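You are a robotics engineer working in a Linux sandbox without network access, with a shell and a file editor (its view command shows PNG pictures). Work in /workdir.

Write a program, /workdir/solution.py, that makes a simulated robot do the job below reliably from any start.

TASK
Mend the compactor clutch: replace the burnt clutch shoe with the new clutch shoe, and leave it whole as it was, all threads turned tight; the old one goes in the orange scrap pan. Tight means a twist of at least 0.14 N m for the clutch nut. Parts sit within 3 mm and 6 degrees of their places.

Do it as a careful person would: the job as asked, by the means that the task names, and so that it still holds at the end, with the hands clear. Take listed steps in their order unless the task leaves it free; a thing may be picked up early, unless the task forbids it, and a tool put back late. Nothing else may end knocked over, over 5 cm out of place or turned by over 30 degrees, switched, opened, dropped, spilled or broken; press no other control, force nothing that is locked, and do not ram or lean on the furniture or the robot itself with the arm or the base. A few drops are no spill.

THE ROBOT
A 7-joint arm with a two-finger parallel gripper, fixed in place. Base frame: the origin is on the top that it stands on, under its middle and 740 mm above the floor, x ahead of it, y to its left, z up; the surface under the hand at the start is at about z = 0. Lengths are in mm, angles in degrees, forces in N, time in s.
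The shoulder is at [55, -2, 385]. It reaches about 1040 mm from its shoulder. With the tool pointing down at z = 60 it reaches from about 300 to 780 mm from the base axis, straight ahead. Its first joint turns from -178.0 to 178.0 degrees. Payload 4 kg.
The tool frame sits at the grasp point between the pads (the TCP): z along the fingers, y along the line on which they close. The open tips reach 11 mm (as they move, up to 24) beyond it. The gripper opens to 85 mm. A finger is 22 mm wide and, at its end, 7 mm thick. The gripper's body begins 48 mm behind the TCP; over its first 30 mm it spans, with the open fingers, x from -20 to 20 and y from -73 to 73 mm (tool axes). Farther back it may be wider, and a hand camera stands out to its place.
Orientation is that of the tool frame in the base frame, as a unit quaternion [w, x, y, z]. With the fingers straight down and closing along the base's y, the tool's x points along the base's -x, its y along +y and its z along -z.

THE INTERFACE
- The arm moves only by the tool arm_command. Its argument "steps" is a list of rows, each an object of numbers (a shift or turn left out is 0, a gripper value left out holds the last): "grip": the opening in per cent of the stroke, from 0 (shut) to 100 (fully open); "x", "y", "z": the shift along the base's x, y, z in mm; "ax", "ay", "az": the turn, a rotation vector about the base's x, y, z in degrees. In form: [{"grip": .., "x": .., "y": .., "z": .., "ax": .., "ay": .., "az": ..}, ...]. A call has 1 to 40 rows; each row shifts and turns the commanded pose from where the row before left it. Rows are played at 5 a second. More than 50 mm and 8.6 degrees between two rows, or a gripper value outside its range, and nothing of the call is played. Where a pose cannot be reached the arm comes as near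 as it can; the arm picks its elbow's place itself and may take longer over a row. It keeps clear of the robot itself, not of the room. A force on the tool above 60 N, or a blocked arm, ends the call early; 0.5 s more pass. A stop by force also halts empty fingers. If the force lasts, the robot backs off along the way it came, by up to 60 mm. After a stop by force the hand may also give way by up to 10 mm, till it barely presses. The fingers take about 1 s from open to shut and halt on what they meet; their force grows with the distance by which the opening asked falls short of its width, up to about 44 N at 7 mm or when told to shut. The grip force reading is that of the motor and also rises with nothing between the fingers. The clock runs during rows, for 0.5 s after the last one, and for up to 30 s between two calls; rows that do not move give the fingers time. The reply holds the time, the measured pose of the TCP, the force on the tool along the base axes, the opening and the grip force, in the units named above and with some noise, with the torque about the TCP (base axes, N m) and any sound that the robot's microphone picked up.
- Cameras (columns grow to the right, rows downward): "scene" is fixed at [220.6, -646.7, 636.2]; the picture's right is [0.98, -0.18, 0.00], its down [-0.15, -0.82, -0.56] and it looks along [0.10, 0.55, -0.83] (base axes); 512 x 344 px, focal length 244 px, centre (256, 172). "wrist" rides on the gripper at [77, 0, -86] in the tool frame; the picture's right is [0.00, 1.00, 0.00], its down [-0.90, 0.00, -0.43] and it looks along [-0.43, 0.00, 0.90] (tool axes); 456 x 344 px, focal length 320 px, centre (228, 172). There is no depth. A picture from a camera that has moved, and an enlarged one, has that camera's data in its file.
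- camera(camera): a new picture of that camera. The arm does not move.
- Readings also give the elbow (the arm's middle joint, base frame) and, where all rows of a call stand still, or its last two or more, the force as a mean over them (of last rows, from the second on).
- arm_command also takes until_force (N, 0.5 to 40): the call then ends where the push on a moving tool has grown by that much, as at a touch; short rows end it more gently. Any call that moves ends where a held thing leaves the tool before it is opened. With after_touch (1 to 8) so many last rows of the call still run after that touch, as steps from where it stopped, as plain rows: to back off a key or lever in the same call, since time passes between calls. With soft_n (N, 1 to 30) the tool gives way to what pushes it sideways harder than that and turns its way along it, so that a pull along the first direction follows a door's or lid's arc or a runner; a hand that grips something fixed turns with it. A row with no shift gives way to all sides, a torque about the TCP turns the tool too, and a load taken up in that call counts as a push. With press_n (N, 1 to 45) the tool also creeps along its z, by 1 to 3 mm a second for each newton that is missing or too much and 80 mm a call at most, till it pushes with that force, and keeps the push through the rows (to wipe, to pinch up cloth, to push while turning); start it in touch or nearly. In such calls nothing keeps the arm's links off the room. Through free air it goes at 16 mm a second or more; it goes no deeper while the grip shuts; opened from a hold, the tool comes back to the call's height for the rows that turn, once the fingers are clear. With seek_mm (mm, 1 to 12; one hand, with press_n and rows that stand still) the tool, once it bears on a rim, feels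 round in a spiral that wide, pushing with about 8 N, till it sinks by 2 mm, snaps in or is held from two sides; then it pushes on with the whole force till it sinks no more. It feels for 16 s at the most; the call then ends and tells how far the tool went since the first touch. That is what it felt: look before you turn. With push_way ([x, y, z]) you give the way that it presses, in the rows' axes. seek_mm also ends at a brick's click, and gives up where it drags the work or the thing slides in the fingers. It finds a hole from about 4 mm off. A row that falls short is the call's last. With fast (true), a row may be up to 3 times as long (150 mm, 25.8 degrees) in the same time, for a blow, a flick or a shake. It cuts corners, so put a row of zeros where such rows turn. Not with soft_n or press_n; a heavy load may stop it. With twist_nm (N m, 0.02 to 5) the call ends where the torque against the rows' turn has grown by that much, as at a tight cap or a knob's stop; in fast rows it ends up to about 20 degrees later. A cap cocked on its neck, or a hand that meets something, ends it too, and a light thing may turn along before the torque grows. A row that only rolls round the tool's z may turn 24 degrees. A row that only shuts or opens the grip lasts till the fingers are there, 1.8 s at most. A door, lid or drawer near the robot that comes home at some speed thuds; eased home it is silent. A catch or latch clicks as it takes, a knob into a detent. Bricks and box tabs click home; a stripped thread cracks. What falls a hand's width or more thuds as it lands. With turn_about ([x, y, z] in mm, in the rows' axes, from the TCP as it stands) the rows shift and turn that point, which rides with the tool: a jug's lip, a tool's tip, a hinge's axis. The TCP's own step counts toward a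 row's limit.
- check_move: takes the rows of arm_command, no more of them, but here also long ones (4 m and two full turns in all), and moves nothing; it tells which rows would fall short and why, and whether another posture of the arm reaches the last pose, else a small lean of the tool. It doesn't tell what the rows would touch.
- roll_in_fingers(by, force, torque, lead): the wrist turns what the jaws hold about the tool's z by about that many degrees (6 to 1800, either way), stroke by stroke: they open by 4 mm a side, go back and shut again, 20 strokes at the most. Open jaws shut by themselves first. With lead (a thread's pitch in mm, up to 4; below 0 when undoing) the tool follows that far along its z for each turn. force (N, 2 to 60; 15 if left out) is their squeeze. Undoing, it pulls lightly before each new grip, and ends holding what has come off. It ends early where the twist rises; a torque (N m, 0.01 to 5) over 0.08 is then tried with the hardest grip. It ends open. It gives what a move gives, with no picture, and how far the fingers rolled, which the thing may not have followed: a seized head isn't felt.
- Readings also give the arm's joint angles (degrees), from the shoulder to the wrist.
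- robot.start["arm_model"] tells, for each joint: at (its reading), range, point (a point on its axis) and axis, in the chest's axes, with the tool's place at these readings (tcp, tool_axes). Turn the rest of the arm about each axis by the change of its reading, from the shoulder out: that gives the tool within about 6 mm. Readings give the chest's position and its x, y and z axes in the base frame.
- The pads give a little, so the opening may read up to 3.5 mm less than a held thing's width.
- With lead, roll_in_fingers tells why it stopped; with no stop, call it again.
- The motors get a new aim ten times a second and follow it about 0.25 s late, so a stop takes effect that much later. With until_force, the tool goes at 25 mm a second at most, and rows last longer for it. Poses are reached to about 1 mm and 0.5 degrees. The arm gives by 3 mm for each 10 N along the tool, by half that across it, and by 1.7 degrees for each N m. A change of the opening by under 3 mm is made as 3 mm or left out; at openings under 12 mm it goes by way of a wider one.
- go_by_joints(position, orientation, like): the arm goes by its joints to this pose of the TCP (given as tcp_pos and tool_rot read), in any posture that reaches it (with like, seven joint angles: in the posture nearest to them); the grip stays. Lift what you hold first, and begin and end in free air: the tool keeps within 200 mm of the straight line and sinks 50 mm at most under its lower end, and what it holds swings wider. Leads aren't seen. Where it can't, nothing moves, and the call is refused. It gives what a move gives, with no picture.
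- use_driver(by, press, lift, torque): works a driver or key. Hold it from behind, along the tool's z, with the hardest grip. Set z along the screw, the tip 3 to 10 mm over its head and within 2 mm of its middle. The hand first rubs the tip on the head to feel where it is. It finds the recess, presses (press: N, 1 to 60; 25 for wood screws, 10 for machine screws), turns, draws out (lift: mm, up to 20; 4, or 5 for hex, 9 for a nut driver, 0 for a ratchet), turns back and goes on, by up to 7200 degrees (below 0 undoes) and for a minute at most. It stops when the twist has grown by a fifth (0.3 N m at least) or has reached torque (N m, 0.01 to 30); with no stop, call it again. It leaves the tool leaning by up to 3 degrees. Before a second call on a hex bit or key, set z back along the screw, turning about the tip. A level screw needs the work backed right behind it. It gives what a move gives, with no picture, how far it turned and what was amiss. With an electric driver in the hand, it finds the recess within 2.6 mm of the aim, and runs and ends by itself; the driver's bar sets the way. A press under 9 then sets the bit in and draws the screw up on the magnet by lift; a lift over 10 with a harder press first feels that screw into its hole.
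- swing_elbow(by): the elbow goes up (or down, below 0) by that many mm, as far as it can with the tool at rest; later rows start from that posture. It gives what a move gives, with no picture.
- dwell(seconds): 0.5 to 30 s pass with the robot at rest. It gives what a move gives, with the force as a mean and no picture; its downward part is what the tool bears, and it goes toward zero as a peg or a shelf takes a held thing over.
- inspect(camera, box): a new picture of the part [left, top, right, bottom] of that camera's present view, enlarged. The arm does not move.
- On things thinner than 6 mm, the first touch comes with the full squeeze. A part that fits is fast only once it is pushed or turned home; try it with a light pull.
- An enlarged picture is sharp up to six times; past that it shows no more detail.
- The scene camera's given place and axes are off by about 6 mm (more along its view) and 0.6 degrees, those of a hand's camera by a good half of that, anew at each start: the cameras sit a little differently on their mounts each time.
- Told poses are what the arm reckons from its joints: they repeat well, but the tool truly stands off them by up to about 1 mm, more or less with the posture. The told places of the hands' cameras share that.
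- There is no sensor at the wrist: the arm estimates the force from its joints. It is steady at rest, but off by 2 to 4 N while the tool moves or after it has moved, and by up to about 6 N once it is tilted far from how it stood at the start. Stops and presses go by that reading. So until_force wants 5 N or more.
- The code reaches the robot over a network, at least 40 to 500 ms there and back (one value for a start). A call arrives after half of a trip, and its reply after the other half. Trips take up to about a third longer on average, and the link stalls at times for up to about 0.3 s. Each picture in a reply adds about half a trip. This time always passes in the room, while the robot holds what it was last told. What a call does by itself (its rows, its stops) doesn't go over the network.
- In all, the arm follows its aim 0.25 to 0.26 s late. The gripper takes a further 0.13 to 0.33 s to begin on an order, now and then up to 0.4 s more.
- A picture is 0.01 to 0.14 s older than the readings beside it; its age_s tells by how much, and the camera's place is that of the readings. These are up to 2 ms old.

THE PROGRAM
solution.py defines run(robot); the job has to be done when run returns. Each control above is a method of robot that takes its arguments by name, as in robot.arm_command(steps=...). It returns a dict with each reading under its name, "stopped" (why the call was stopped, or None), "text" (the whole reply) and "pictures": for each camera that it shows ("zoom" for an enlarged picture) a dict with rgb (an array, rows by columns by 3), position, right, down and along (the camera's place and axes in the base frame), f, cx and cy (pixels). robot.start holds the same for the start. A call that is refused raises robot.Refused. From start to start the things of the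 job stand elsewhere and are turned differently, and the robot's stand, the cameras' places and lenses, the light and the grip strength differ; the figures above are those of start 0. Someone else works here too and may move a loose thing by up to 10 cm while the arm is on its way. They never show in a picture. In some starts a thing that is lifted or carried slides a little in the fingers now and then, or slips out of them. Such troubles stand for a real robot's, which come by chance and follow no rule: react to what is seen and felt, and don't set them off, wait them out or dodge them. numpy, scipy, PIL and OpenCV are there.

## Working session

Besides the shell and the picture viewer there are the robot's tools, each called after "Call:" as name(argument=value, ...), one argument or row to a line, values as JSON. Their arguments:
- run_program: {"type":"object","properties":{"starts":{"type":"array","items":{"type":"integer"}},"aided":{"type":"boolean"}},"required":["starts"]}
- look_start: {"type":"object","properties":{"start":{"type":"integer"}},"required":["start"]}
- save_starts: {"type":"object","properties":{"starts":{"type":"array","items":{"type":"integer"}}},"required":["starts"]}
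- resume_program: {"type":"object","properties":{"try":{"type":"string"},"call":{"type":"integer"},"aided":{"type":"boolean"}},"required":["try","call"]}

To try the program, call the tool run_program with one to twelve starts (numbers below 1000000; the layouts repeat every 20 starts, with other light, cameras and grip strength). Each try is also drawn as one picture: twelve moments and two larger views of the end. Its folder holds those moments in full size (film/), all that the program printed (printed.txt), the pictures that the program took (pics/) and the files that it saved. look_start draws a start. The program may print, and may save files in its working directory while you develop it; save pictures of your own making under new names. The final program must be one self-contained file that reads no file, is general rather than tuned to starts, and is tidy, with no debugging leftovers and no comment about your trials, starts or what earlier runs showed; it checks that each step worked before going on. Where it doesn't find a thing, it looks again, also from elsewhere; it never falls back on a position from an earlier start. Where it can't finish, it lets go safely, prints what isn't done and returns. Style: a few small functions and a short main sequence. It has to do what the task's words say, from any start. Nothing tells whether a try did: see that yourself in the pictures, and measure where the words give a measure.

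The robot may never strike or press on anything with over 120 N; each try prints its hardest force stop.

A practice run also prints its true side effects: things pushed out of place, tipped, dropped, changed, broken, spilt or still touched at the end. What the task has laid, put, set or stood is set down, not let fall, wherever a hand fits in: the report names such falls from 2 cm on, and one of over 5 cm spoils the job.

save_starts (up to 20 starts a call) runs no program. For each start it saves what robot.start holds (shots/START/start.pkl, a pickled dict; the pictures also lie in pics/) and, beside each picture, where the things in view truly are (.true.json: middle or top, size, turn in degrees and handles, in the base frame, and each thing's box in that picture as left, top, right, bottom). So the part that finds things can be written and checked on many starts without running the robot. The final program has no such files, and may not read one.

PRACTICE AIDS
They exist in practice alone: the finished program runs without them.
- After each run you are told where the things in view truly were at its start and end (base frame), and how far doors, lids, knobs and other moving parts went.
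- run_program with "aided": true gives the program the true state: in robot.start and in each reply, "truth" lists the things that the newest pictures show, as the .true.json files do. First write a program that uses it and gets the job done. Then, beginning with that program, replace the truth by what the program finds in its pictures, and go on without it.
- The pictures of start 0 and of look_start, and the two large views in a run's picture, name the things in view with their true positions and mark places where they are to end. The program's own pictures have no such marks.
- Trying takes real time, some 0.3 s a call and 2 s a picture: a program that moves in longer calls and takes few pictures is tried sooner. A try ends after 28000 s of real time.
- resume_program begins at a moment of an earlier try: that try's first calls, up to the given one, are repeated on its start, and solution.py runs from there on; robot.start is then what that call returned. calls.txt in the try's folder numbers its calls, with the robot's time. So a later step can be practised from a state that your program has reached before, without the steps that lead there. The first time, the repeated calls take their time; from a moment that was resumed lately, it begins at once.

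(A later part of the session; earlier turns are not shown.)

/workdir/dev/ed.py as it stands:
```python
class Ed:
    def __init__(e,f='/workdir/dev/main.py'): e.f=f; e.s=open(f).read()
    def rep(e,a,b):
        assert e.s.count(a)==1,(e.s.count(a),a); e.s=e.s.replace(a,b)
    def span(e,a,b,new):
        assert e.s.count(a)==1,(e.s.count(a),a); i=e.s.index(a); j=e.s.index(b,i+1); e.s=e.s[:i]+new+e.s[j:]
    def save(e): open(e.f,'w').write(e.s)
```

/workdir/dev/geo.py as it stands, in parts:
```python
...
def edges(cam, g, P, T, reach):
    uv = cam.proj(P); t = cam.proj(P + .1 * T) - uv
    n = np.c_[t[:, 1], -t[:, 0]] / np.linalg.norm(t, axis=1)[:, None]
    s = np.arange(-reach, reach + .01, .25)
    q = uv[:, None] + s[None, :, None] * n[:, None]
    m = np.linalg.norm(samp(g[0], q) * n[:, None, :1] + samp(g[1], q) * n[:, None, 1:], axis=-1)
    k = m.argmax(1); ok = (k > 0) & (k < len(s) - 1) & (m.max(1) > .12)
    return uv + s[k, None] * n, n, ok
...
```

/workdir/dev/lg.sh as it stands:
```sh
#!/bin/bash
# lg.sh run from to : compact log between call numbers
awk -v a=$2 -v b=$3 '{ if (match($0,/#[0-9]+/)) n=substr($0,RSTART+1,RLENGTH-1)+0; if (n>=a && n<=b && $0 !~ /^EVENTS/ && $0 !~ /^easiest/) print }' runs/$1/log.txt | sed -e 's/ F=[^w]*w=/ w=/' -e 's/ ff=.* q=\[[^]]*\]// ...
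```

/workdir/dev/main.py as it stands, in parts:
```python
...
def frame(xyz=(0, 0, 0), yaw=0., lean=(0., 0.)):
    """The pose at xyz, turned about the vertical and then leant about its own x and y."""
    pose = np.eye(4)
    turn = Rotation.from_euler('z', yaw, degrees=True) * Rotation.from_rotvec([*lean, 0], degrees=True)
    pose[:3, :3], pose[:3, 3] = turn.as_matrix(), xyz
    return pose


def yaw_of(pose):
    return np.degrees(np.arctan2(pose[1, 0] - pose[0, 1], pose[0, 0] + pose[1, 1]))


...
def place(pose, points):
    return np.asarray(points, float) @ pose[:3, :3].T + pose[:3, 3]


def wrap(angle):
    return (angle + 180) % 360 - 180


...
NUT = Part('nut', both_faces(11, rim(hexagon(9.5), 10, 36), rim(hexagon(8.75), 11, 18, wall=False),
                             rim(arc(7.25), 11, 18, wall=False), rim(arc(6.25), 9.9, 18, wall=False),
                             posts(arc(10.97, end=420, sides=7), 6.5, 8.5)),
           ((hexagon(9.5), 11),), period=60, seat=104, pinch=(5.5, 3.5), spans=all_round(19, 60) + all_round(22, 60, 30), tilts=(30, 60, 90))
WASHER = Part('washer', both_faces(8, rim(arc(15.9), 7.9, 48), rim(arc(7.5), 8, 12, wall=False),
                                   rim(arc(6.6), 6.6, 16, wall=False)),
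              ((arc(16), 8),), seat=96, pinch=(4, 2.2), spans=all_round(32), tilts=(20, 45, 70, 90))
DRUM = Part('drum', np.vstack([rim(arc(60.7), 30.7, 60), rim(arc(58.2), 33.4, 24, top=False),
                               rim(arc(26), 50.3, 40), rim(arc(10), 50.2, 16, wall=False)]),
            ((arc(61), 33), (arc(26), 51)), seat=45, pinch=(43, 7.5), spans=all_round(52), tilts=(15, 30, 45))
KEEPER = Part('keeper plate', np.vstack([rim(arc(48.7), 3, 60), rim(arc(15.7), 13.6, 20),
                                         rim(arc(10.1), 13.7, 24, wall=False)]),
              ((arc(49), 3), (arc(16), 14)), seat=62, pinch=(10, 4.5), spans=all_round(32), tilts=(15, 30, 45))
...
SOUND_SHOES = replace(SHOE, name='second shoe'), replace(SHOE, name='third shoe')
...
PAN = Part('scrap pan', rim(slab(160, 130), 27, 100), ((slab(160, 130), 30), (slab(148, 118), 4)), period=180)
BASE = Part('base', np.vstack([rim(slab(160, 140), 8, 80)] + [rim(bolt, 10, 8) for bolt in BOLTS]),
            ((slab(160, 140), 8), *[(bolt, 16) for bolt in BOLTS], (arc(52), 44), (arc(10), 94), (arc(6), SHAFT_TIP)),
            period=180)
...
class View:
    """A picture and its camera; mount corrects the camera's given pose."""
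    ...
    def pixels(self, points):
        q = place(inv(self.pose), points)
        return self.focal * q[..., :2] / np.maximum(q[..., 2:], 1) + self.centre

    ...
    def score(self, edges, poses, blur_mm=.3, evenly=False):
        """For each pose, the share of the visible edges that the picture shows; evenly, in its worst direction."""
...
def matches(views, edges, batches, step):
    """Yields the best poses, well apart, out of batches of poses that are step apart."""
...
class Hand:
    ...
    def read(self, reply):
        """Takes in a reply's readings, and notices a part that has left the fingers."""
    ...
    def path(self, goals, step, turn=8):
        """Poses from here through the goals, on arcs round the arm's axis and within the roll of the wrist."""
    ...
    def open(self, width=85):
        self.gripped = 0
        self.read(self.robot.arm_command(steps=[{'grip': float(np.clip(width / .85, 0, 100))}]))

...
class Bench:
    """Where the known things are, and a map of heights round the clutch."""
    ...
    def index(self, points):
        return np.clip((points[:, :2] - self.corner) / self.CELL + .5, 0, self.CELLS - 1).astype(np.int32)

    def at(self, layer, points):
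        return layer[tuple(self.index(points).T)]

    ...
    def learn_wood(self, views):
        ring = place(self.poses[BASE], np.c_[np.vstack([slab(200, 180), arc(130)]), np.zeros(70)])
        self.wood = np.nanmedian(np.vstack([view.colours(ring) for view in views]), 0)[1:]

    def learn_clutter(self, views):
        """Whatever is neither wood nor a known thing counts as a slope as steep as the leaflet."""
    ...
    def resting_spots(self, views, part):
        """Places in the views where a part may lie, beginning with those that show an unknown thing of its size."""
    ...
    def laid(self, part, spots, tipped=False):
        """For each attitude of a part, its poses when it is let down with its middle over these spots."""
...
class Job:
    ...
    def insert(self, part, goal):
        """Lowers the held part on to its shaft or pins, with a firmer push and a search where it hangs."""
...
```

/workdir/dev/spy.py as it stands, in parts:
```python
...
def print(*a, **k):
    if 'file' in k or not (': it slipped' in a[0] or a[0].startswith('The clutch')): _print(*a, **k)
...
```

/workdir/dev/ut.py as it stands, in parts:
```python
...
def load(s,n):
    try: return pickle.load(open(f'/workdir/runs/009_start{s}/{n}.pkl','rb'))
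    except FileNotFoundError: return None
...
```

View /tmp/m.png

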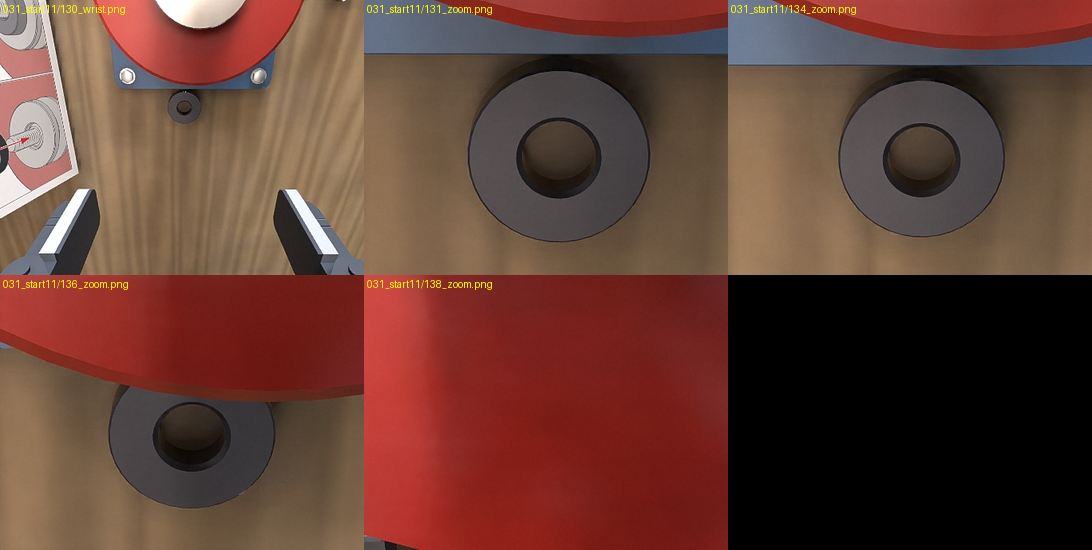

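```bash
cd /workdir; cat runs/031_start11/pics/130_wrist.json | head -c 900; echo; head -5 runs/031_start11/calls.txt | cut -c1-200; for r in 0 10 12 17 19 2 4 6 8; do echo "== $r"; grep EVENTS runs/031_start$r/log.txt | cut -c8-1300; done
```

```text
{"position": [475.5, 196.7, 240.7], "right": [-0.0013, -1.0, -0.0025], "down": [-0.9019, 0.0, 0.4319], "along": [-0.4319, 0.0028, -0.9019], "f": 319.8, "cx": 228.0, "cy": 172.0, "age_s": 0.025}
1 0.2 s camera
2 0.7 s inspect
3 5.7 s arm_command
4 6.0 s camera
5 6.5 s inspect
== 0
#68 nut hold [-1.2 -0.5 -5.1] y0 t0.0 True; #116 SLIP z=128; #118 STOP stopped in row 1: the arm was blocked (hand on som z=128; #116 found keeper plate +6 t0; DROP burnt shoe #157 r253 z26 t24; #197 tumble 0.87; #157 found burnt shoe +40 t24; #215 new shoe hold [ 0.   0.4 -0.9] y-1 t5.8 True; DROP washer #280 r21 z100 t0; #280 found washer +3 t0
== 10
DROP washer #84 r41 z83 t2; #84 found washer +3 t0; #112 SLIP z=145; #112 found drum +4 t0; #144 keeper plate hold [-1.   0.6 -4.9] y-0 t0.0 True; #174 new shoe grip w28 o40 t0 c6.0; #206 SLIP z=42; #206 found new shoe +5 t0; DROP keeper plate #248 r151 z7 t0; #248 found keeper plate +3 t0; DROP keeper plate #267 r109 z13 t7; #267 found keeper plate +3 t6; DROP drum #306 r174 z31 t5; #306 found drum +4 t5; #356 found nut +3 t0
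== 12
DROP nut #61 r122 z10 t90; #101 tumble 0.70; #61 found nut +40 t91; #102 nut grip w22 o34 t90 c14.0; DROP nut #119 unseen; #119 found nut +4 t3; #124 nut grip w22 o34 t0 c4.0; DROP washer #156 r221 z4 t0; #156 found washer +10 t0; #246 new shoe grip w28 o40 t0 c4.0; DROP new shoe #283 r133 z9 t180; #283 found new shoe +11 t0; #295 new shoe grip w76 o85 t0 c2.0; DROP washer #374 r129 z4 t0; #374 found washer +10 t0
== 17
DROP nut #54 r127 z5 t0; #54 found nut +3 t0; DROP washer #90 r110 z4 t0; #90 found washer +3 t0; #94 washer grip w32 o44 t0 c1.0; DROP drum #126 r1 z71 t0; #126 found drum +3 t0; DROP burnt shoe #180 r122 z9 t0; #180 found burnt shoe +11 t0; #192 burnt shoe grip w28 o34 t0 c7.0; #223 out of reach, approached as far as the a; #224 out of reach, approached as far as the a; #209 found scrap pan +17 t0; DROP burnt shoe #231 r220 z13 t0; #231 found burnt shoe +3 t0; DROP new shoe #253 r25 z70 t21; #253 found new shoe +11 t3; #265 new shoe grip w76 o85 t0 c2.0; #269 found new shoe +10 t5; #280 new shoe grip w76 o85 t0 c2.0; #327 tumble 0.48; #335 tumble 0.51; #287 found new shoe +52 t7; #340 new shoe grip w76 o85 t0 c2.0; #382 out of reach, approached as far as the a; #383 out of reach, approached as far as the a; #385 out of reach, approached as far as the a; #386 out of reach, approached as far as the a; #389 tumble 0.51; #397 tumble 0.46; #347 found new shoe +54 t6; #402 new shoe grip w76 o85 t0 c2.0; #406 found new shoe +10 t5; #417 new shoe grip w76 o85 t0 c2.0; #463 tumble 0.52; #471 tumble 0.49; #500 out of reach, approached as far as the a; #501 out of reach, approached as far as the a; #503 out of reach, approached as far as the a; #504 out of reach, approached as far 
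== 19
#70 tumble 0.48; #73 out of reach, approached as far as the a; #74 out of reach, approached as far as the a; #76 out of reach, approached as far as the a; #77 out of reach, approached as far as the a; #80 tumble 0.21; DROP nut #117 r132 z5 t0; #117 found nut +3 t0; DROP keeper plate #187 r103 z14 t8; #187 found keeper plate +3 t8; #205 SLIP z=82; #205 found keeper plate +4 t0; DROP burnt shoe #246 r202 z18 t90; #281 out of reach, approached as far as the a; #282 out of reach, approached as far as the a; #284 out of reach, approached as far as the a; #285 out of reach, approached as far as the a; #288 tumble 0.86; #246 found burnt shoe +42 t90; #306 new shoe hold [ 1.6 -0.4 -1.3] y1 t7.2 True; DROP drum #347 r174 z25 t0; #347 found drum +4 t0; DROP drum #368 r80 z58 t39; #408 tumble 0.87; #368 found drum +40 t38; #420 SLIP z=164; #459 tumble 0.87; #420 found drum +39 t39; #471 SLIP z=144; #511 tumble 0.86; #471 found drum +40 t38; #556 found nut +3 t0; DROP nut #577 r101 z10 t90; #616 tumble 0.64; #577 found nut +39 t102; #617 nut grip w19 o25 t90 c15.0; #618 out of reach, approached as far as the a; #619 out of reach, approached as far as the a; #664 tumble 0.63; #624 found nut +40 t103; #665 nut grip w19 o25 t90 c15.0; #666 out of reach, approached as far as the a; #667 o
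== 2
DROP nut #67 r56 z84 t178; #67 found nut +3 t0; DROP keeper plate #134 r123 z15 t10; #134 found keeper plate +3 t9; DROP keeper plate #154 r193 z7 t0; #154 found keeper plate +4 t0; DROP drum #261 r209 z25 t0; #261 found drum +4 t0; DROP nut #323 r176 z5 t0; #323 found nut +3 t0
== 4
DROP nut #54 r143 z10 t90; #93 tumble 0.73; #54 found nut +39 t91; #94 nut grip w22 o34 t90 c14.0; #113 nut lower 3.0; DROP washer #130 r177 z4 t180; #132 straighten; #130 found washer +5 t0; DROP drum #169 unseen; #206 tumble 0.92; #169 found drum +37 t39; DROP drum #223 unseen; #263 tumble 0.92; #223 found drum +40 t38; DROP new shoe #340 unseen; #340 found new shoe +4 t0; DROP keeper plate #383 r126 z16 t11; #383 found keeper plate +10 t10; DROP drum #429 unseen; #429 found drum +4 t0; DROP washer #468 r43 z83 t178; #468 found washer +3 t0; #481 washer hold [0.8 1.9 1.2] y0 t3.4 True
== 6
#53 nut hold [-1.7  0.1 -2.6] y-0 t0.0 True; DROP washer #71 r1 z100 t0; #71 found washer +3 t0; #119 keeper plate hold [-0.8 -0.9 -3.1] y0 t0.0 True; DROP new shoe #163 r262 z9 t0; #163 found new shoe +4 t0; DROP drum #228 r186 z25 t0; #228 found drum +10 t0; DROP drum #254 r154 z33 t7; #254 found drum +4 t5
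== 8
DROP washer #71 r128 z4 t0; #71 found washer +3 t0; DROP burnt shoe #145 r198 z13 t0; #145 found burnt shoe +11 t0; #164 found new shoe +17 t0; #188 found new shoe +4 t0; DROP nut #294 r199 z10 t90; #333 tumble 0.68; #294 found nut +39 t91; #334 nut grip w22 o34 t70 c12.0; DROP nut #352 r202 z5 t0; #352 found nut +4 t0
```

```bash
cd /workdir; cat > dev/cases.py <<'EOF'
"""Search cases from run logs: (name, state, part name, true middle, tilt, [wide picture files])."""
import re, glob, json, pickle, os, numpy as np
from PIL import Image
num=lambda s:np.array([float(x) for x in re.findall(r'-?\d+\.?\d*',s)])
def pic(f):
    d=json.load(open(f[:-4]+'.json')); d['rgb']=np.array(Image.open(f).convert('RGB')); return d
def cases(runs):
    for r in runs:
        L=open(r+'/log.txt').read().split('\n')
        times={int(l.split()[0]):float(l.split()[1]) for l in open(r+'/calls.txt') if l[0].isdigit()}
        wide=[(times.get(int(os.path.basename(f).split('_')[0]),-1),f) for f in glob.glob(r+'/pics/*_wrist.png')]
        wide.sort()
        t=0; n=0; surveyed=False; tsurvey=None; mount=None
        for i,l in enumerate(L):
            m=re.match(r'\s+#(\d+) \S+ t=(\d+)',l)
            if m: n,t=int(m.group(1)),float(m.group(2))
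            if l.startswith('  mount'):
                v=num(l); mount=v[:6]; base=v[6:10]; tsurvey=t
            if l.startswith('pick'): surveyed=True
            if l.startswith('search '):
                name=l[7:]; t1=t; last=None
                for k in L[i+1:]:
                    if re.match(r'(pick|search|withdraw|scrap|fit|park|screw_on|find_burnt)',k): break
                    m=re.match(r'\s+#(\d+) \S+ t=(\d+)',k)
                    if m: t1=float(m.group(2))
                    if ' see '+name in k or ' tumble '+name in k: last=k
                if k.startswith('withdraw') or last is None: continue
                v=num(last[last.index(name):]); tumbled=' tumble ' in last
                st=None
                if surveyed:
                    f=[r+'/state%03d.pkl'%j for j in range(n,n+6) if os.path.exists(r+'/state%03d.pkl'%j)]
                    if not f: continue
                    st=pickle.load(open(f[0],'rb'))
                yield dict(id=r[5:]+'#%d'%n, state=st, name=name, at=v[:3], yaw=None if tumbled else v[3], tilt=v[3] if tumbled else v[4], mount=mount, base=base,
                           pics=[f for tt,f in wide if t-.6<=tt<=t1+1.5], survey=[f for tt,f in wide if tt>tsurvey][:4], last=last)
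if __name__=='__main__':
    for c in cases(sorted(glob.glob('runs/031_*'))): print(c['id'],c['name'],c['at'],c['tilt'],len(c['pics']),c['state'] is not None)
EOF
python dev/cases.py | awk '{print}' | head -50; python dev/cases.py | wc -l
```

```text
031_start0#27 scrap pan [ 290.2 -305.4    2.8] 0.0 2 False
031_start0#29 new shoe [ 3.854e+02 -4.214e+02 -4.000e-01] 0.0 5 False
031_start0#116 keeper plate [ 220.4 -488.    62.1] 0.0 0 True
031_start0#157 burnt shoe [ 273.  -244.6   25. ] 24.0 3 True
031_start0#280 washer [ 234.  -504.9   96.1] 0.0 0 True
031_start10#27 scrap pan [734.5 210.3  -3.5] 0.0 2 False
031_start10#29 new shoe [452.5 280.6  -2.9] 0.0 6 False
031_start10#84 washer [456.3 196.2  78.5] 0.0 0 True
031_start10#112 drum [498.4 190.9  45.1] 0.0 0 True
031_start10#206 new shoe [3.119e+02 2.431e+02 1.000e-01] 0.0 0 True
031_start10#248 keeper plate [ 5.24e+02  4.24e+01 -4.00e-01] 0.0 0 True
031_start10#267 keeper plate [516.   82.8   3. ] 5.9 0 True
031_start10#306 drum [412.4  40.8   4.8] 5.2 0 True
031_start10#355 nut [419.  102.5   1.3] 0.0 0 True
031_start11#27 scrap pan [733.4 210.5  -5.9] 0.0 2 False
031_start11#29 new shoe [600.   28.6  -0.9] 0.0 2 False
031_start11#71 washer [452.7 195.7  79.4] 0.0 0 True
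031_start11#86 washer [399.4 197.2  -0.4] 0.0 2 True
031_start11#97 washer [399.5 197.5  -0.5] 0.0 1 True
031_start11#108 washer [ 3.994e+02  1.978e+02 -2.000e-01] 0.0 0 True
031_start11#119 washer [ 3.994e+02  1.975e+02 -2.000e-01] 0.0 0 True
031_start11#130 washer [399.1 197.6  -0.4] 0.0 1 True
031_start11#141 washer [399.2 197.4  -0.5] 0.0 1 True
031_start11#152 washer [399.4 197.4  -0.5] 0.0 1 True
031_start11#163 washer [399.2 197.5  -0.6] 0.0 1 True
031_start11#174 washer [399.2 197.8  -0.4] 0.0 1 True
031_start11#185 washer [399.3 197.4  -0.5] 0.0 1 True
031_start12#27 scrap pan [  74.5 -302.5   -4.4] 0.0 2 False
031_start12#29 new shoe [ 253.  -243.    -1.1] 0.0 5 False
031_start12#61 nut [ 375.1 -425.3    8.6] 91.0 5 True
031_start12#119 nut [ 360.1 -443.2   -4. ] 3.5 0 True
031_start12#156 washer [ 427.7 -589.9   -0.7] 0.0 0 True
031_start12#283 new shoe [ 3.16e+02 -5.70e+02 -3.00e-01] 0.0 0 True
031_start12#374 washer [ 346.7 -543.6   -1.9] 0.0 0 True
031_start13#27 scrap pan [  77.3 -232.5    0.8] 0.0 2 False
031_start13#29 new shoe [ 2.697e+02 -2.133e+02  2.000e-01] 0.0 2 False
031_start13#126 burnt shoe [ 105.5 -408.8   -1.4] 3.9 0 True
031_start13#168 new shoe [-2.000e-01 -3.208e+02  1.760e+01] 90.0 5 True
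031_start13#220 new shoe [  -0.5 -320.2   20.5] 90.0 7 True
031_start13#339 new shoe [ 269.9 -254.2   15. ] 91.0 2 True
031_start13#387 new shoe [   4.4 -326.1   18.7] 90.0 20 True
031_start13#627 new shoe [ 270.  -254.3   14.3] 88.0 0 True
031_start13#709 new shoe [164.   -1.2  12.3] 0.0 0 True
031_start13#865 keeper plate [ 4.277e+02 -4.700e+02 -4.000e-01] 0.0 0 True
031_start13#886 keeper plate [ 335.5 -448.2    5.8] 7.6 0 True
031_start13#938 drum [ 4.082e+02 -3.148e+02 -1.000e-01] 0.0 1 True
031_start16#27 scrap pan [  38.9 -268.2   -5.2] 0.0 2 False
031_start16#29 new shoe [ 311.1 -205.1   -0.6] 0.0 5 False
031_start16#61 nut [ 283.2 -289.5   -1.6] 0.0 0 True
031_start16#97 washer [ 220.6 -415.1   96.2] 0.0 0 True
129
```

```bash
cd /workdir; sed -n '48,62p;84,92p' runs/031_start11/calls.txt; wc -l runs/031_start11/calls.txt; ls runs/031_start11/pics | grep png | sed -n '18,45p' | tr '\n' ' '; ls runs/031_start11/pics | grep png | wc -l; grep -c -E 'camera|inspect' runs/031_start11/calls.txt
```

```text
48 267.9 s arm_command
49 268.2 s check_move
50 269.3 s arm_command
51 277.5 s arm_command
52 282.8 s arm_command
53 283.1 s inspect
54 284.7 s arm_command
55 286.7 s arm_command
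56 289.6 s arm_command
57 291.0 s arm_command
58 294.4 s arm_command
59 294.7 s inspect
60 296.0 s check_move
61 299.0 s arm_command
62 300.4 s arm_command
84 329.9 s arm_command
85 330.2 s camera
86 330.7 s camera
87 332.3 s arm_command
88 334.4 s arm_command
89 334.8 s camera
90 335.5 s inspect
91 336.7 s check_move
92 338.5 s arm_command
198 runs/031_start11/calls.txt
037_wrist.png 038_zoom.png 040_wrist.png 041_zoom.png 048_zoom.png 053_zoom.png 057_zoom.png 067_zoom.png 073_zoom.png 078_zoom.png 085_scene.png 086_wrist.png 088_wrist.png 089_zoom.png 093_zoom.png 101_scene.png 102_wrist.png 105_wrist.png 106_zoom.png 110_zoom.png 112_zoom.png 115_zoom.png 118_wrist.png 119_zoom.png 122_zoom.png 124_zoom.png 126_zoom.png 130_wrist.png 84
82
```

```bash
cd /workdir; python - <<'EOF'
import sys; sys.path.insert(0,'dev')
from ed import Ed
e=Ed('/workdir/dev/cases.py')
e.span("        times={","        t=0; n=0","""        times=[float(l.split()[1]) for l in open(r+'/calls.txt') if l[0].isdigit() and l.split()[3] in ('camera','inspect')]
        files=sorted(glob.glob(r+'/pics/*.png'),key=lambda f:int(os.path.basename(f).split('_')[0]))[2:]
        if len(files)!=len(times): print('skip',r,len(files),len(times)); continue
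        wide=[(t,f) for t,f in zip(times,files) if f.endswith('wrist.png')]
""")
e.rep("num=lambda s:np.array([float(x) for x in re.findall(r'-?\\d+\\.?\\d*',s)])","num=lambda s:np.array([float(x) for x in re.findall(r'-?\\d+\\.?\\d*(?:e[-+]\\d+)?',s)]); np.set_printoptions(suppress=True,precision=1)")
e.rep("if t-.6<=tt<=t1+1.5","if t+.5<=tt<=t1+1.5")
e.save()
EOF
python dev/cases.py | awk '{print $1, $(NF-1)}' | tr '\n' ';' | sed 's/031_start//g'
```

```text
0#27 1;0#29 3;0#116 1;0#157 6;0#280 2;10#27 1;10#29 4;10#84 2;10#112 1;10#206 1;10#248 2;10#267 2;10#306 2;10#355 1;11#27 1;11#29 2;11#71 2;11#86 2;11#97 1;11#108 1;11#119 1;11#130 1;11#141 1;11#152 1;11#163 1;11#174 1;11#185 1;12#27 2;12#29 2;12#61 5;12#119 1;12#156 2;12#283 3;12#374 2;13#27 1;13#29 1;13#126 1;13#168 5;13#220 9;13#339 5;13#387 21;13#627 5;13#709 6;13#865 2;13#886 4;13#938 2;16#27 2;16#29 2;16#61 2;16#97 2;16#167 2;16#187 5;16#232 2;16#268 5;16#371 4;16#403 3;16#425 1;16#440 1;16#451 1;16#463 1;16#475 1;16#487 1;16#499 1;16#515 1;16#526 1;17#27 1;17#29 2;17#54 1;17#90 1;17#126 1;17#180 2;17#208 3;17#231 1;17#253 2;17#268 2;17#287 6;17#347 6;17#405 2;17#422 9;17#511 5;17#558 13;17#679 9;17#776 5;17#904 1;19#27 1;19#29 8;19#117 2;19#187 2;19#205 1;19#246 6;19#347 1;19#368 5;19#420 5;19#471 5;19#555 1;19#577 5;19#624 5;19#672 5;2#27 2;2#29 3;2#67 2;2#134 2;2#154 2;2#261 2;2#323 2;4#27 1;4#29 1;4#54 6;4#130 2;4#169 6;4#223 5;4#340 1;4#383 3;4#429 2;4#468 2;6#27 2;6#29 1;6#71 2;6#163 1;6#228 2;6#254 1;8#27 1;8#29 2;8#71 2;8#145 3;8#163 3;8#187 1;8#294 6;8#352 2;
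```

```bash
cd /workdir; cat > dev/t13.py <<'EOF'
import sys, glob, time; sys.path.insert(0,'dev')
from cases import *
import importlib; M=importlib.import_module(sys.argv[1]); globals().update({k:v for k,v in vars(M).items() if not k.startswith('__')})
parts={p.name:p for p in [x for x in vars(M).values() if isinstance(x,Part)]+list(SOUND_SHOES)}
def bench_of(c, pan=None):
    s=c['state']
    if s:
        b=Bench(s['corner']+450); b.clutter,b.wood=s['clutter'],s['wood']; b.poses.update({parts[k]:v for k,v in s['poses'].items()}); return b
    centre=np.r_[c['base'][:2],0]; b=Bench(centre); b.poses[BASE]=frame(centre,c['base'][3])
    for p in (NUT,WASHER,DRUM,KEEPER): b.poses[p]=frame(centre+(0,0,p.seat))
    views=[View(pic(f),c['mount']) for f in c['survey']]
    b.learn_wood(views)
    if c['name']!='scrap pan':
        b.poses[PAN]=pan
        if '-c' in sys.argv: b.learn_clutter(views)
    return b
seen=set(); pan=None; tot={}; t0=time.time()
for c in cases(sorted(sum([glob.glob('runs/%s_*'%r) for r in sys.argv[2].split(',')],[]))):
    part=parts[c['name']]
    if c['name']=='scrap pan': pan=frame((*c['at'][:2],0),c['yaw'])
    key=(c['id'].split('#')[0],c['name'],tuple((c['at'][:2]/12).round()))
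    if key in seen or c['tilt']>15 or c['yaw'] is None or ('-s' in sys.argv and c['state']): continue
    seen.add(key); b=bench_of(c,pan); true=frame(c['at'],c['yaw']); mid=place(true,part.middle); out=[]
    for f in (c['pics'] if c['state'] else c['survey'])[:5]:
        v=View(pic(f),c['mount']); uv=v.pixels(place(true,part.hull))
        if ((uv<0)|(uv>v.size)).any(): continue
        seat=[(*place(c['state']['seats'][c['name']],part.middle)[:2],part.seat)] if c['state'] and c['name'] in c['state']['seats'] else []
        if hasattr(b,'guesses'): G=list(islice(b.guesses([v],part,seat),6))
        else: G=list(islice(matches([v],part.edges[::2],b.laid(part,np.vstack([b.resting_spots([v],part),*seat])),part.step),6))
        r=[k for k,g in enumerate(G) if norm((place(g,part.middle)-mid)[:2])<2.6*part.step+2]
        flip=bool(r) and part.period==360 and abs(wrap(yaw_of(G[r[0]])-c['yaw']))>30
        out.append((str(r[0]) if r else '-')+'f'*flip); tot.setdefault(('S ' if not c['state'] else '')+c['name'],[]).append(r[0] if r else 9)
    if any(o!='0' for o in out): print(c['id'],c['name'],c['at'],'t',c['tilt'],' '.join(out))
for k,v in tot.items(): v=np.array(v); print(k,len(v),'first',(v==0).sum(),'top2',(v<2).sum(),'top4',(v<4).sum())
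print('time',time.time()-t0)
EOF
python dev/t13.py main 031
```

```text
Traceback (most recent call last):
  File "/workdir/dev/t13.py", line 32, in <module>
    out.append((str(r[0]) if r else '-')+'f'*flip); tot.setdefault(('S ' if not c['state'] else '')+c['name'],[]).append(r[0] if r else 9)
                                         ~~~^~~~~
TypeError: can't multiply sequence by non-int of type 'numpy.bool'
```

```bash
cd /workdir; sed -i "s/'f'\*flip/'f'*bool(flip)/" dev/t13.py; python dev/t13.py main 031
```

```text
031_start0#29 new shoe [ 385.4 -421.4   -0.4] t 0.0 0 0 0 0f
031_start10#29 new shoe [452.5 280.6  -2.9] t 0.0 4f 0 0 0f
031_start11#27 scrap pan [733.4 210.5  -5.9] t 0.0 1 0 0
031_start11#29 new shoe [600.   28.6  -0.9] t 0.0 0f 0 0 0
031_start12#29 new shoe [ 253.  -243.    -1.1] t 0.0 0 0f 0f
031_start12#283 new shoe [ 316.  -570.    -0.3] t 0.0 0f 0f 0
031_start13#29 new shoe [ 269.7 -213.3    0.2] t 0.0 0 0f 0f 0
031_start13#886 keeper plate [ 335.5 -448.2    5.8] t 7.6 1 0
031_start16#97 washer [ 220.6 -415.1   96.2] t 0.0 - 0
031_start16#187 new shoe [ 369.2 -191.4    0. ] t 0.0 0f 0f 0f 0f 0
031_start17#27 scrap pan [447.  595.7  -5.6] t 0.0 - 0
031_start17#29 new shoe [513.4 354.4   1.4] t 0.0 0 - 0
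031_start17#180 burnt shoe [389.6 493.4   0.8] t 0.0 0f 0
031_start17#287 new shoe [314.2 412.3  39.2] t 6.6 4 0 - - -
031_start19#27 scrap pan [735.5 110.9  -8.1] t 0.0 - 0
031_start19#29 new shoe [ 663.9 -136.    -1. ] t 0.0 0f 1f -
031_start19#117 nut [494.1 -40.7  -0.7] t 0.0 - 0
031_start2#27 scrap pan [ 149.8 -234.7    0.3] t 0.0 - 0 0
031_start2#29 new shoe [ 412.1 -167.8   -3.9] t 0.0 1 - 0
031_start4#27 scrap pan [442.4 598.8  -1.8] t 0.0 - 0
031_start4#29 new shoe [555.7 492.3   1.9] t 0.0 0 0f 0
031_start6#71 washer [ 289.  -488.3   96.3] t 0.0 - 0
031_start8#29 new shoe [616.8  76.2  -0.9] t 0.0 0 - 0
031_start8#145 burnt shoe [649.9 242.4   4.3] t 0.0 0f 0f 0
031_start8#352 nut [438.   39.3  -0.7] t 0.0 2 0
S scrap pan 33 first 28 top2 29 top4 29
S new shoe 41 first 34 top2 36 top4 36
keeper plate 16 first 15 top2 16 top4 16
washer 21 first 19 top2 19 top4 19
drum 7 first 7 top2 7 top4 7
new shoe 22 first 18 top2 18 top4 18
nut 15 first 13 top2 13 top4 14
burnt shoe 8 first 8 top2 8 top4 8
scrap pan 2 first 2 top2 2 top4 2
time 129.50760746002197
```

```bash
cd /workdir; dev/lg.sh 031_start13 166 240 190 | grep -v "see new shoe.*score 0.[0-3]"; echo ...;  dev/lg.sh 031_start13 330 392 190 | grep -v "see new shoe.*score 0.[0-3]"
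```

```text
DROP new shoe #168 r127 z14 t90 [{'name': 'clutch shoe', 'centre': [270.0, -255.0, 14.0], 'size': [28.0, 76.0, 18.0], 'yaw': 11.0, 'tilt': 90, 'foot_top_z': [0.0, 28.0]}]
 #168 arm_ t=459 [270.0, -277.6, 46.1] roll=150 w=0.0 
LOST in fit it slipped out of the fingers
search new shoe
 #169 arm_ t=462 [270.2, -277.4, 155.4] roll=150 w=0.0 
 #170 arm_ t=464 [270.2, -277.7, 155.5] roll=150 w=85.2 
 #176 arm_ t=469 [270.6, -277.1, 300.0] roll=150 w=85.2 
 #177 arm_ t=477 [180.7, -266.1, 299.7] roll=-123 w=85.2 
 #183 arm_ t=484 [258.4, -366.6, 299.2] roll=-36 w=85.2 
 #189 arm_ t=490 [359.8, -290.0, 300.7] roll=36 w=85.2 
 #195 arm_ t=497 [281.7, -188.9, 301.6] roll=122 w=85.2 
 #201 arm_ t=518 [434.0, -184.1, 300.6] roll=-126 w=85.2 
 #203 arm_ t=521 [554.9, -223.3, 300.8] roll=-38 w=85.2 
 #205 arm_ t=525 [593.5, -102.1, 301.2] roll=38 w=85.2 
 #207 arm_ t=528 [471.0, -64.2, 301.1] roll=127 w=85.2 
 #208 tumble new shoe [ 510.1 -154.7 39.1] t94 guess [ 513.3 -143.3 38.2] score 0.34 TRUE [285.0, -351.0, 53.0] t0
 #209 arm_ t=541 [4.8, -292.2, 300.7] roll=-95 w=85.2 
 #210 arm_ t=543 [-47.8, -261.5, 300.6] roll=-122 w=85.2 
 #212 arm_ t=546 [-67.0, -387.9, 300.8] roll=-36 w=85.2 
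 #214 arm_ t=550 [57.6, -408.5, 300.9] roll=36 w=85.2 
 #216 arm_ t=553 [77.8, -282.6, 301.1] roll=122 w=85.2 
 #217 tumble new shoe [ -0.2 -320.8 17.6] t90 guess [ 5.3 -335.3 16.2] score 0.57 TRUE [285.0, -351.0, 53.0] t0
pick new shoe
 grip [ 6.1 0. 13.3] y0 t50.0 76 85 False 9.0
 #219 arm_ t=560 [-82.2, -404.6, 299.9] roll=150 lean=[ 3.2 -40.5] w=85.2 
 #220 arm_ t=561 [-82.9, -404.6, 300.8] roll=150 lean=[ 3.4 -40.1] w=85.2 
LOST in pick the new shoe has moved
search new shoe
 #222 arm_ t=562 [-82.9, -404.6, 300.8] roll=150 lean=[ 3.4 -40.1] w=85.2 
 #228 arm_ t=574 [-121.9, -323.2, 300.8] roll=-125 w=85.2 
 #234 arm_ t=580 [-162.1, -422.4, 297.6] roll=-42 lean=[ 3.3 -2.1] w=85.2 
 #235 arm_ t=582 [-151.3, -409.7, 311.5] roll=-39 lean=[-2.5 3. ] w=85.2 STOP:stopped in row 1: the arm was blocked (hand on something outside); the commanded pose is now the measured one ['
...
 #330 check would fall short: row 3, 4, 5 (row 3: joint 4 at its end (1 is at the shoulder); short by 4.0 mm and 3.0 degrees; another posture of the arm reaches t
 #331 check would fall short: row 3, 4, 5 (row 3: joint 4 at its end (1 is at the shoulder); short by 4.0 mm and 3.0 degrees; another posture of the arm reaches t
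 #332 check would fall short: row 3, 4, 5 (row 3: joint 4 at its end (1 is at the shoulder); short by 4.0 mm and 3.0 degrees; another posture of the arm reaches t
 #333 check would fall short: row 3, 4, 5 (row 3: joint 4 at its end (1 is at the shoulder); short by 4.0 mm and 3.0 degrees; another posture of the arm reaches t
 #334 check would fall short: row 3, 4, 5 (row 3: joint 4 at its end (1 is at the shoulder); short by 4.0 mm and 3.0 degrees; another posture of the arm reaches t
 #335 check would fall short: row 3, 4, 5 (row 3: joint 4 at its end (1 is at the shoulder); short by 4.0 mm and 3.0 degrees; another posture of the arm reaches t
 grip [11.8 -0. 12.9] y180 t70.0 76 85 False 13.0
 #337 arm_ t=749 [40.6, -291.6, 299.8] roll=136 lean=[ 2.2 19.7] w=85.2 ['stops so far: 1']
 #338 arm_ t=750 [40.7, -291.0, 155.2] roll=135 lean=[ 2.6 20.1] w=85.2 ['stops so far: 1']
 #339 arm_ t=751 [40.5, -291.0, 155.4] roll=135 lean=[ 2.5 20.1] w=85.2 ['stops so far: 1']
LOST in pick the new shoe has moved
search new shoe
 #341 arm_ t=753 [40.5, -291.0, 155.4] roll=135 lean=[ 2.5 20.1] w=85.2 ['stops so far: 1']
 #347 arm_ t=758 [40.9, -290.5, 299.4] roll=135 lean=[ 2.4 20. ] w=85.2 ['stops so far: 1']
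 #348 arm_ t=765 [-19.0, -223.2, 299.1] roll=-120 w=85.2 ['stops so far: 1']
 #354 arm_ t=772 [-27.7, -351.3, 300.8] roll=-35 w=85.2 ['stops so far: 1']
 #360 arm_ t=779 [100.2, -358.5, 300.4] roll=35 w=85.2 ['stops so far: 1']
 #366 arm_ t=785 [107.2, -231.3, 300.3] roll=120 w=85.2 ['stops so far: 1']
 #372 arm_ t=806 [180.9, -243.1, 300.6] roll=-121 w=85.2 ['stops so far: 1']
 #374 arm_ t=809 [260.5, -341.3, 301.1] roll=-36 w=85.2 ['stops so far: 1']
 #376 arm_ t=812 [358.6, -259.0, 301.0] roll=36 w=85.2 ['stops so far: 1']
 #378 arm_ t=816 [277.5, -161.7, 300.3] roll=121 w=85.2 ['stops so far: 1']
 #379 tumble new shoe [ 269.9 -254.2 15. ] t91 guess [ 269.3 -251.3 13.9] score 0.78 TRUE [285.0, -351.0, 53.0] t0
pick new shoe
 grip [10.7 0. 17.1] y0 t50.0 76 85 False 11.0
 #381 arm_ t=823 [294.9, -377.9, 300.5] roll=159 lean=[ -0.2 -41.6] w=85.2 ['stops so far: 1']
 #382 arm_ t=825 [293.6, -377.2, 154.7] roll=159 lean=[ 0.4 -41.1] w=85.2 ['stops so far: 1']
 #383 arm_ t=826 [293.5, -377.0, 155.4] roll=159 lean=[ 0.4 -41. ] w=85.2 ['stops so far: 1']
 #384 see new shoe [ 268.4 -246.1 12.6] y101 t91.3 d=[ 0.2 -0.8 1.5] score 0.69 fresh -0.60 TRUE [270.0, -255.0, 14.0] foot 0.0 y11.0 t90
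 #385 arm_* t=832 [277.9, -294.7, 59.2] roll=154 lean=[ 0.5 -41.5] w=85.2 ['stops so far: 1']
 #386 see new shoe [ 268.3 -245.6 11.9] y101 t91.3 d=[ 0.1 -0.6 1.6] score 0.65 fresh -0.95 TRUE [270.0, -255.0, 14.0] foot 0.0 y11.0 t90
 #387 arm_* t=835 [273.9, -273.7, 34.6] roll=153 lean=[ 0.5 -41.4] w=85.2 STOP:stopped in row 9: touch ['stops so far: 1']
LOST in pick something is in the way of the fingers
search new shoe
 #388 arm_ t=838 [274.0, -273.6, 155.6] roll=153 lean=[ 0.5 -41.4] w=85.2 ['stops so far: 1']
 #389 arm_ t=839 [274.0, -273.5, 155.2] roll=153 lean=[ 0.5 -41.5] w=85.2 ['stops so far: 1']
```

View /workdir/runs/031_start13/film.png

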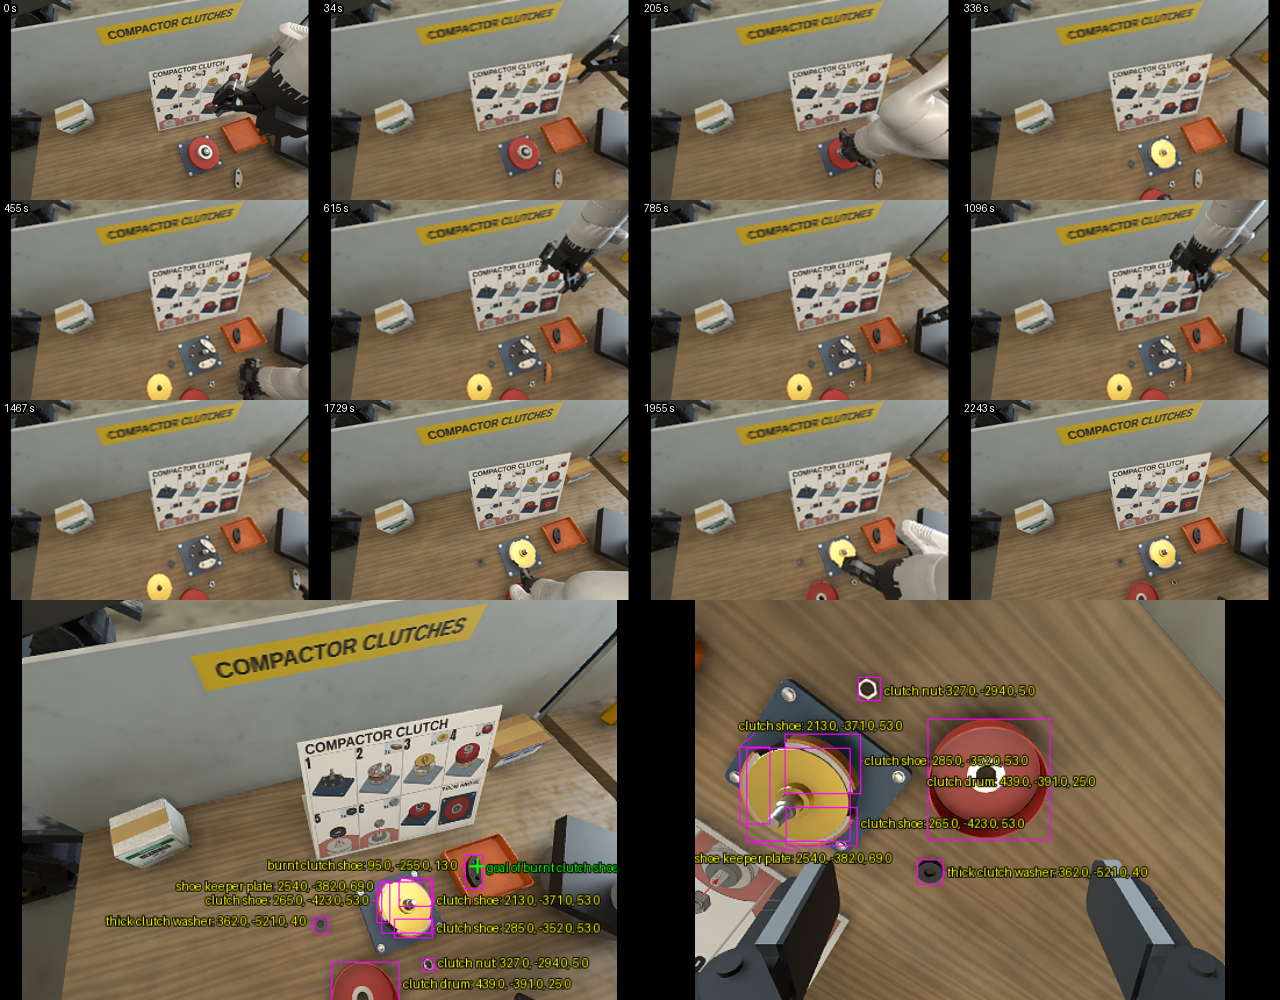

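```bash
cd /workdir; cat > dev/t14.py <<'EOF'
import sys, glob, time; sys.path.insert(0,'dev')
exec(open('dev/t13.py').read().split('seen=set()')[0])
TRUE={'031_start13#168':(270,-255),'031_start13#339':(270,-255),'031_start13#387':(270,-255),'031_start13#627':(270,-255)}
t0=time.time()
for c in cases(sorted(sum([glob.glob('runs/%s_*'%r) for r in sys.argv[2].split(',')],[]))):
    part=parts[c['name']]
    if c['yaw'] is not None or len(c['pics'])<5 or c['id']=='031_start13#220' or not c['state']: continue
    if len(sys.argv)>3 and not any(k in c['id'] for k in sys.argv[3].split(',')): continue
    b=bench_of(c); mid=np.array(TRUE.get(c['id'],c['at'][:2])); views=[View(pic(f),c['mount']) for f in c['pics'][1:5]]
    here=View(pic(c['pics'][0])); here=(here.pose@inv(frame((77,0,-86))@frame(lean=(0,-25.5))@frame(yaw=90)))[:3,3]
    if hasattr(b,'guesses'): G=list(islice(b.guesses(views,part,[],True),4))
    else: G=list(islice(matches(views,part.edges[::2],b.laid(part,b.resting_spots(views,part)[:1000],True),part.step),4))
    out=[]
    for g in G:
        m=place(g,part.middle); out.append('%s%s %.2f c%d'%('*' if norm(m[:2]-mid)<3*part.step+2 else '',m[:2].round().astype(int),np.mean([v.score(part.edges[::2],g[None],.7*part.step,True)[0] for v in views]),b.at(b.clutter,m[None])[0]))
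    print(c['id'],c['name'],'t%d'%c['tilt'],' | '.join(out),flush=True)
print(time.time()-t0)
EOF
python dev/t14.py main 031
```

```text
031_start0#157 burnt shoe t24 *[ 274 -247] 0.72 c0 | [ 254 -239] 0.21 c0 | [ 458 -227] 0.19 c31 | [ 290 -251] 0.20 c0
031_start12#61 nut t91 *[ 375 -424] 0.44 c0 | [ 207 -642] 0.20 c25 | [ 213 -646] 0.16 c22 | *[ 373 -430] 0.16 c0
031_start13#168 new shoe t90 [ 513 -143] 0.23 c25 | [   5 -335] 0.24 c36 | [ 505 -147] 0.17 c8 | [453 -75] 0.17 c36
031_start13#339 new shoe t91 *[ 269 -251] 0.36 c0 | *[ 261 -259] 0.25 c0 | [ 121 -467] 0.24 c31 | [ 109 -451] 0.21 c28
031_start13#387 new shoe t90 [ 513 -139] 0.23 c31 | [ 109 -447] 0.22 c22 | [   9 -335] 0.22 c31 | [ 169 -519] 0.18 c25
031_start13#627 new shoe t88 *[ 269 -251] 0.38 c0 | *[ 261 -263] 0.28 c0 | [ -15 -299] 0.21 c21 | [ 121 -467] 0.20 c31
031_start13#709 new shoe t0 *[161   5] 0.40 c4 | [ 109 -447] 0.25 c22 | [185   9] 0.25 c0 | [ 129 -471] 0.18 c25
031_start16#268 new shoe t92 *[ 306 -221] 0.21 c0 | [   6 -337] 0.20 c0 | [ -46 -389] 0.17 c4 | [ 114 -577] 0.17 c0
031_start17#422 new shoe t103 [152 490] 0.23 c36 | [116 454] 0.24 c28 | [348 682] 0.19 c19 | [ 20 434] 0.18 c39
031_start17#511 new shoe t105 *[348 634] 0.28 c11 | [184 502] 0.24 c16 | [208 518] 0.21 c11 | [316 622] 0.23 c33
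031_start17#679 new shoe t103 [152 490] 0.23 c36 | [116 454] 0.23 c28 | [ 20 434] 0.21 c39 | [ 40 414] 0.20 c31
031_start17#776 new shoe t0 *[372 318] 0.70 c0 | [184 502] 0.25 c16 | [348 634] 0.26 c11 | [208 518] 0.22 c11
031_start19#246 burnt shoe t90 *[693 137] 0.60 c0 | *[701 133] 0.46 c0 | [557 197] 0.23 c20 | [689 153] 0.22 c0
031_start19#368 drum t38 *[463  19] 0.46 c0 | [547 205] 0.24 c32 | [607 271] 0.17 c32 | [451  -5] 0.17 c0
031_start19#420 drum t39 *[487  13] 0.59 c0 | [457   1] 0.24 c0 | [553 205] 0.19 c35 | [487 -17] 0.21 c0
031_start19#471 drum t38 *[487  13] 0.57 c0 | [481 -17] 0.22 c0 | [469  -5] 0.23 c0 | [487 -11] 0.19 c0
031_start19#577 nut t102 *[565  11] 0.38 c0 | [717 115] 0.31 c0 | *[563  15] 0.21 c0 | [679 161] 0.19 c0
031_start19#624 nut t103 *[565  11] 0.41 c0 | *[565  15] 0.29 c0 | [715 117] 0.26 c0 | [679 159] 0.25 c0
031_start19#672 nut t78 *[565  11] 0.42 c0 | [717 115] 0.41 c0 | *[565  15] 0.27 c0 | [669  67] 0.16 c0
031_start4#54 nut t91 *[329 281] 0.45 c0 | *[327 283] 0.25 c0 | [269 669] 0.14 c11 | [269 663] 0.10 c14
031_start4#169 drum t39 *[367 405] 0.69 c0 | [397 405] 0.37 c0 | [391 387] 0.29 c0 | [457 573] 0.22 c0
031_start4#223 drum t38 *[373 405] 0.88 c0 | [397 399] 0.35 c0 | [397 417] 0.15 c0 | [379 381] 0.15 c0
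031_start8#294 nut t91 *[457  43] 0.47 c0 | *[457  45] 0.30 c0 | [325 403] 0.25 c17 | [309 429] 0.12 c0
165.25551319122314
```

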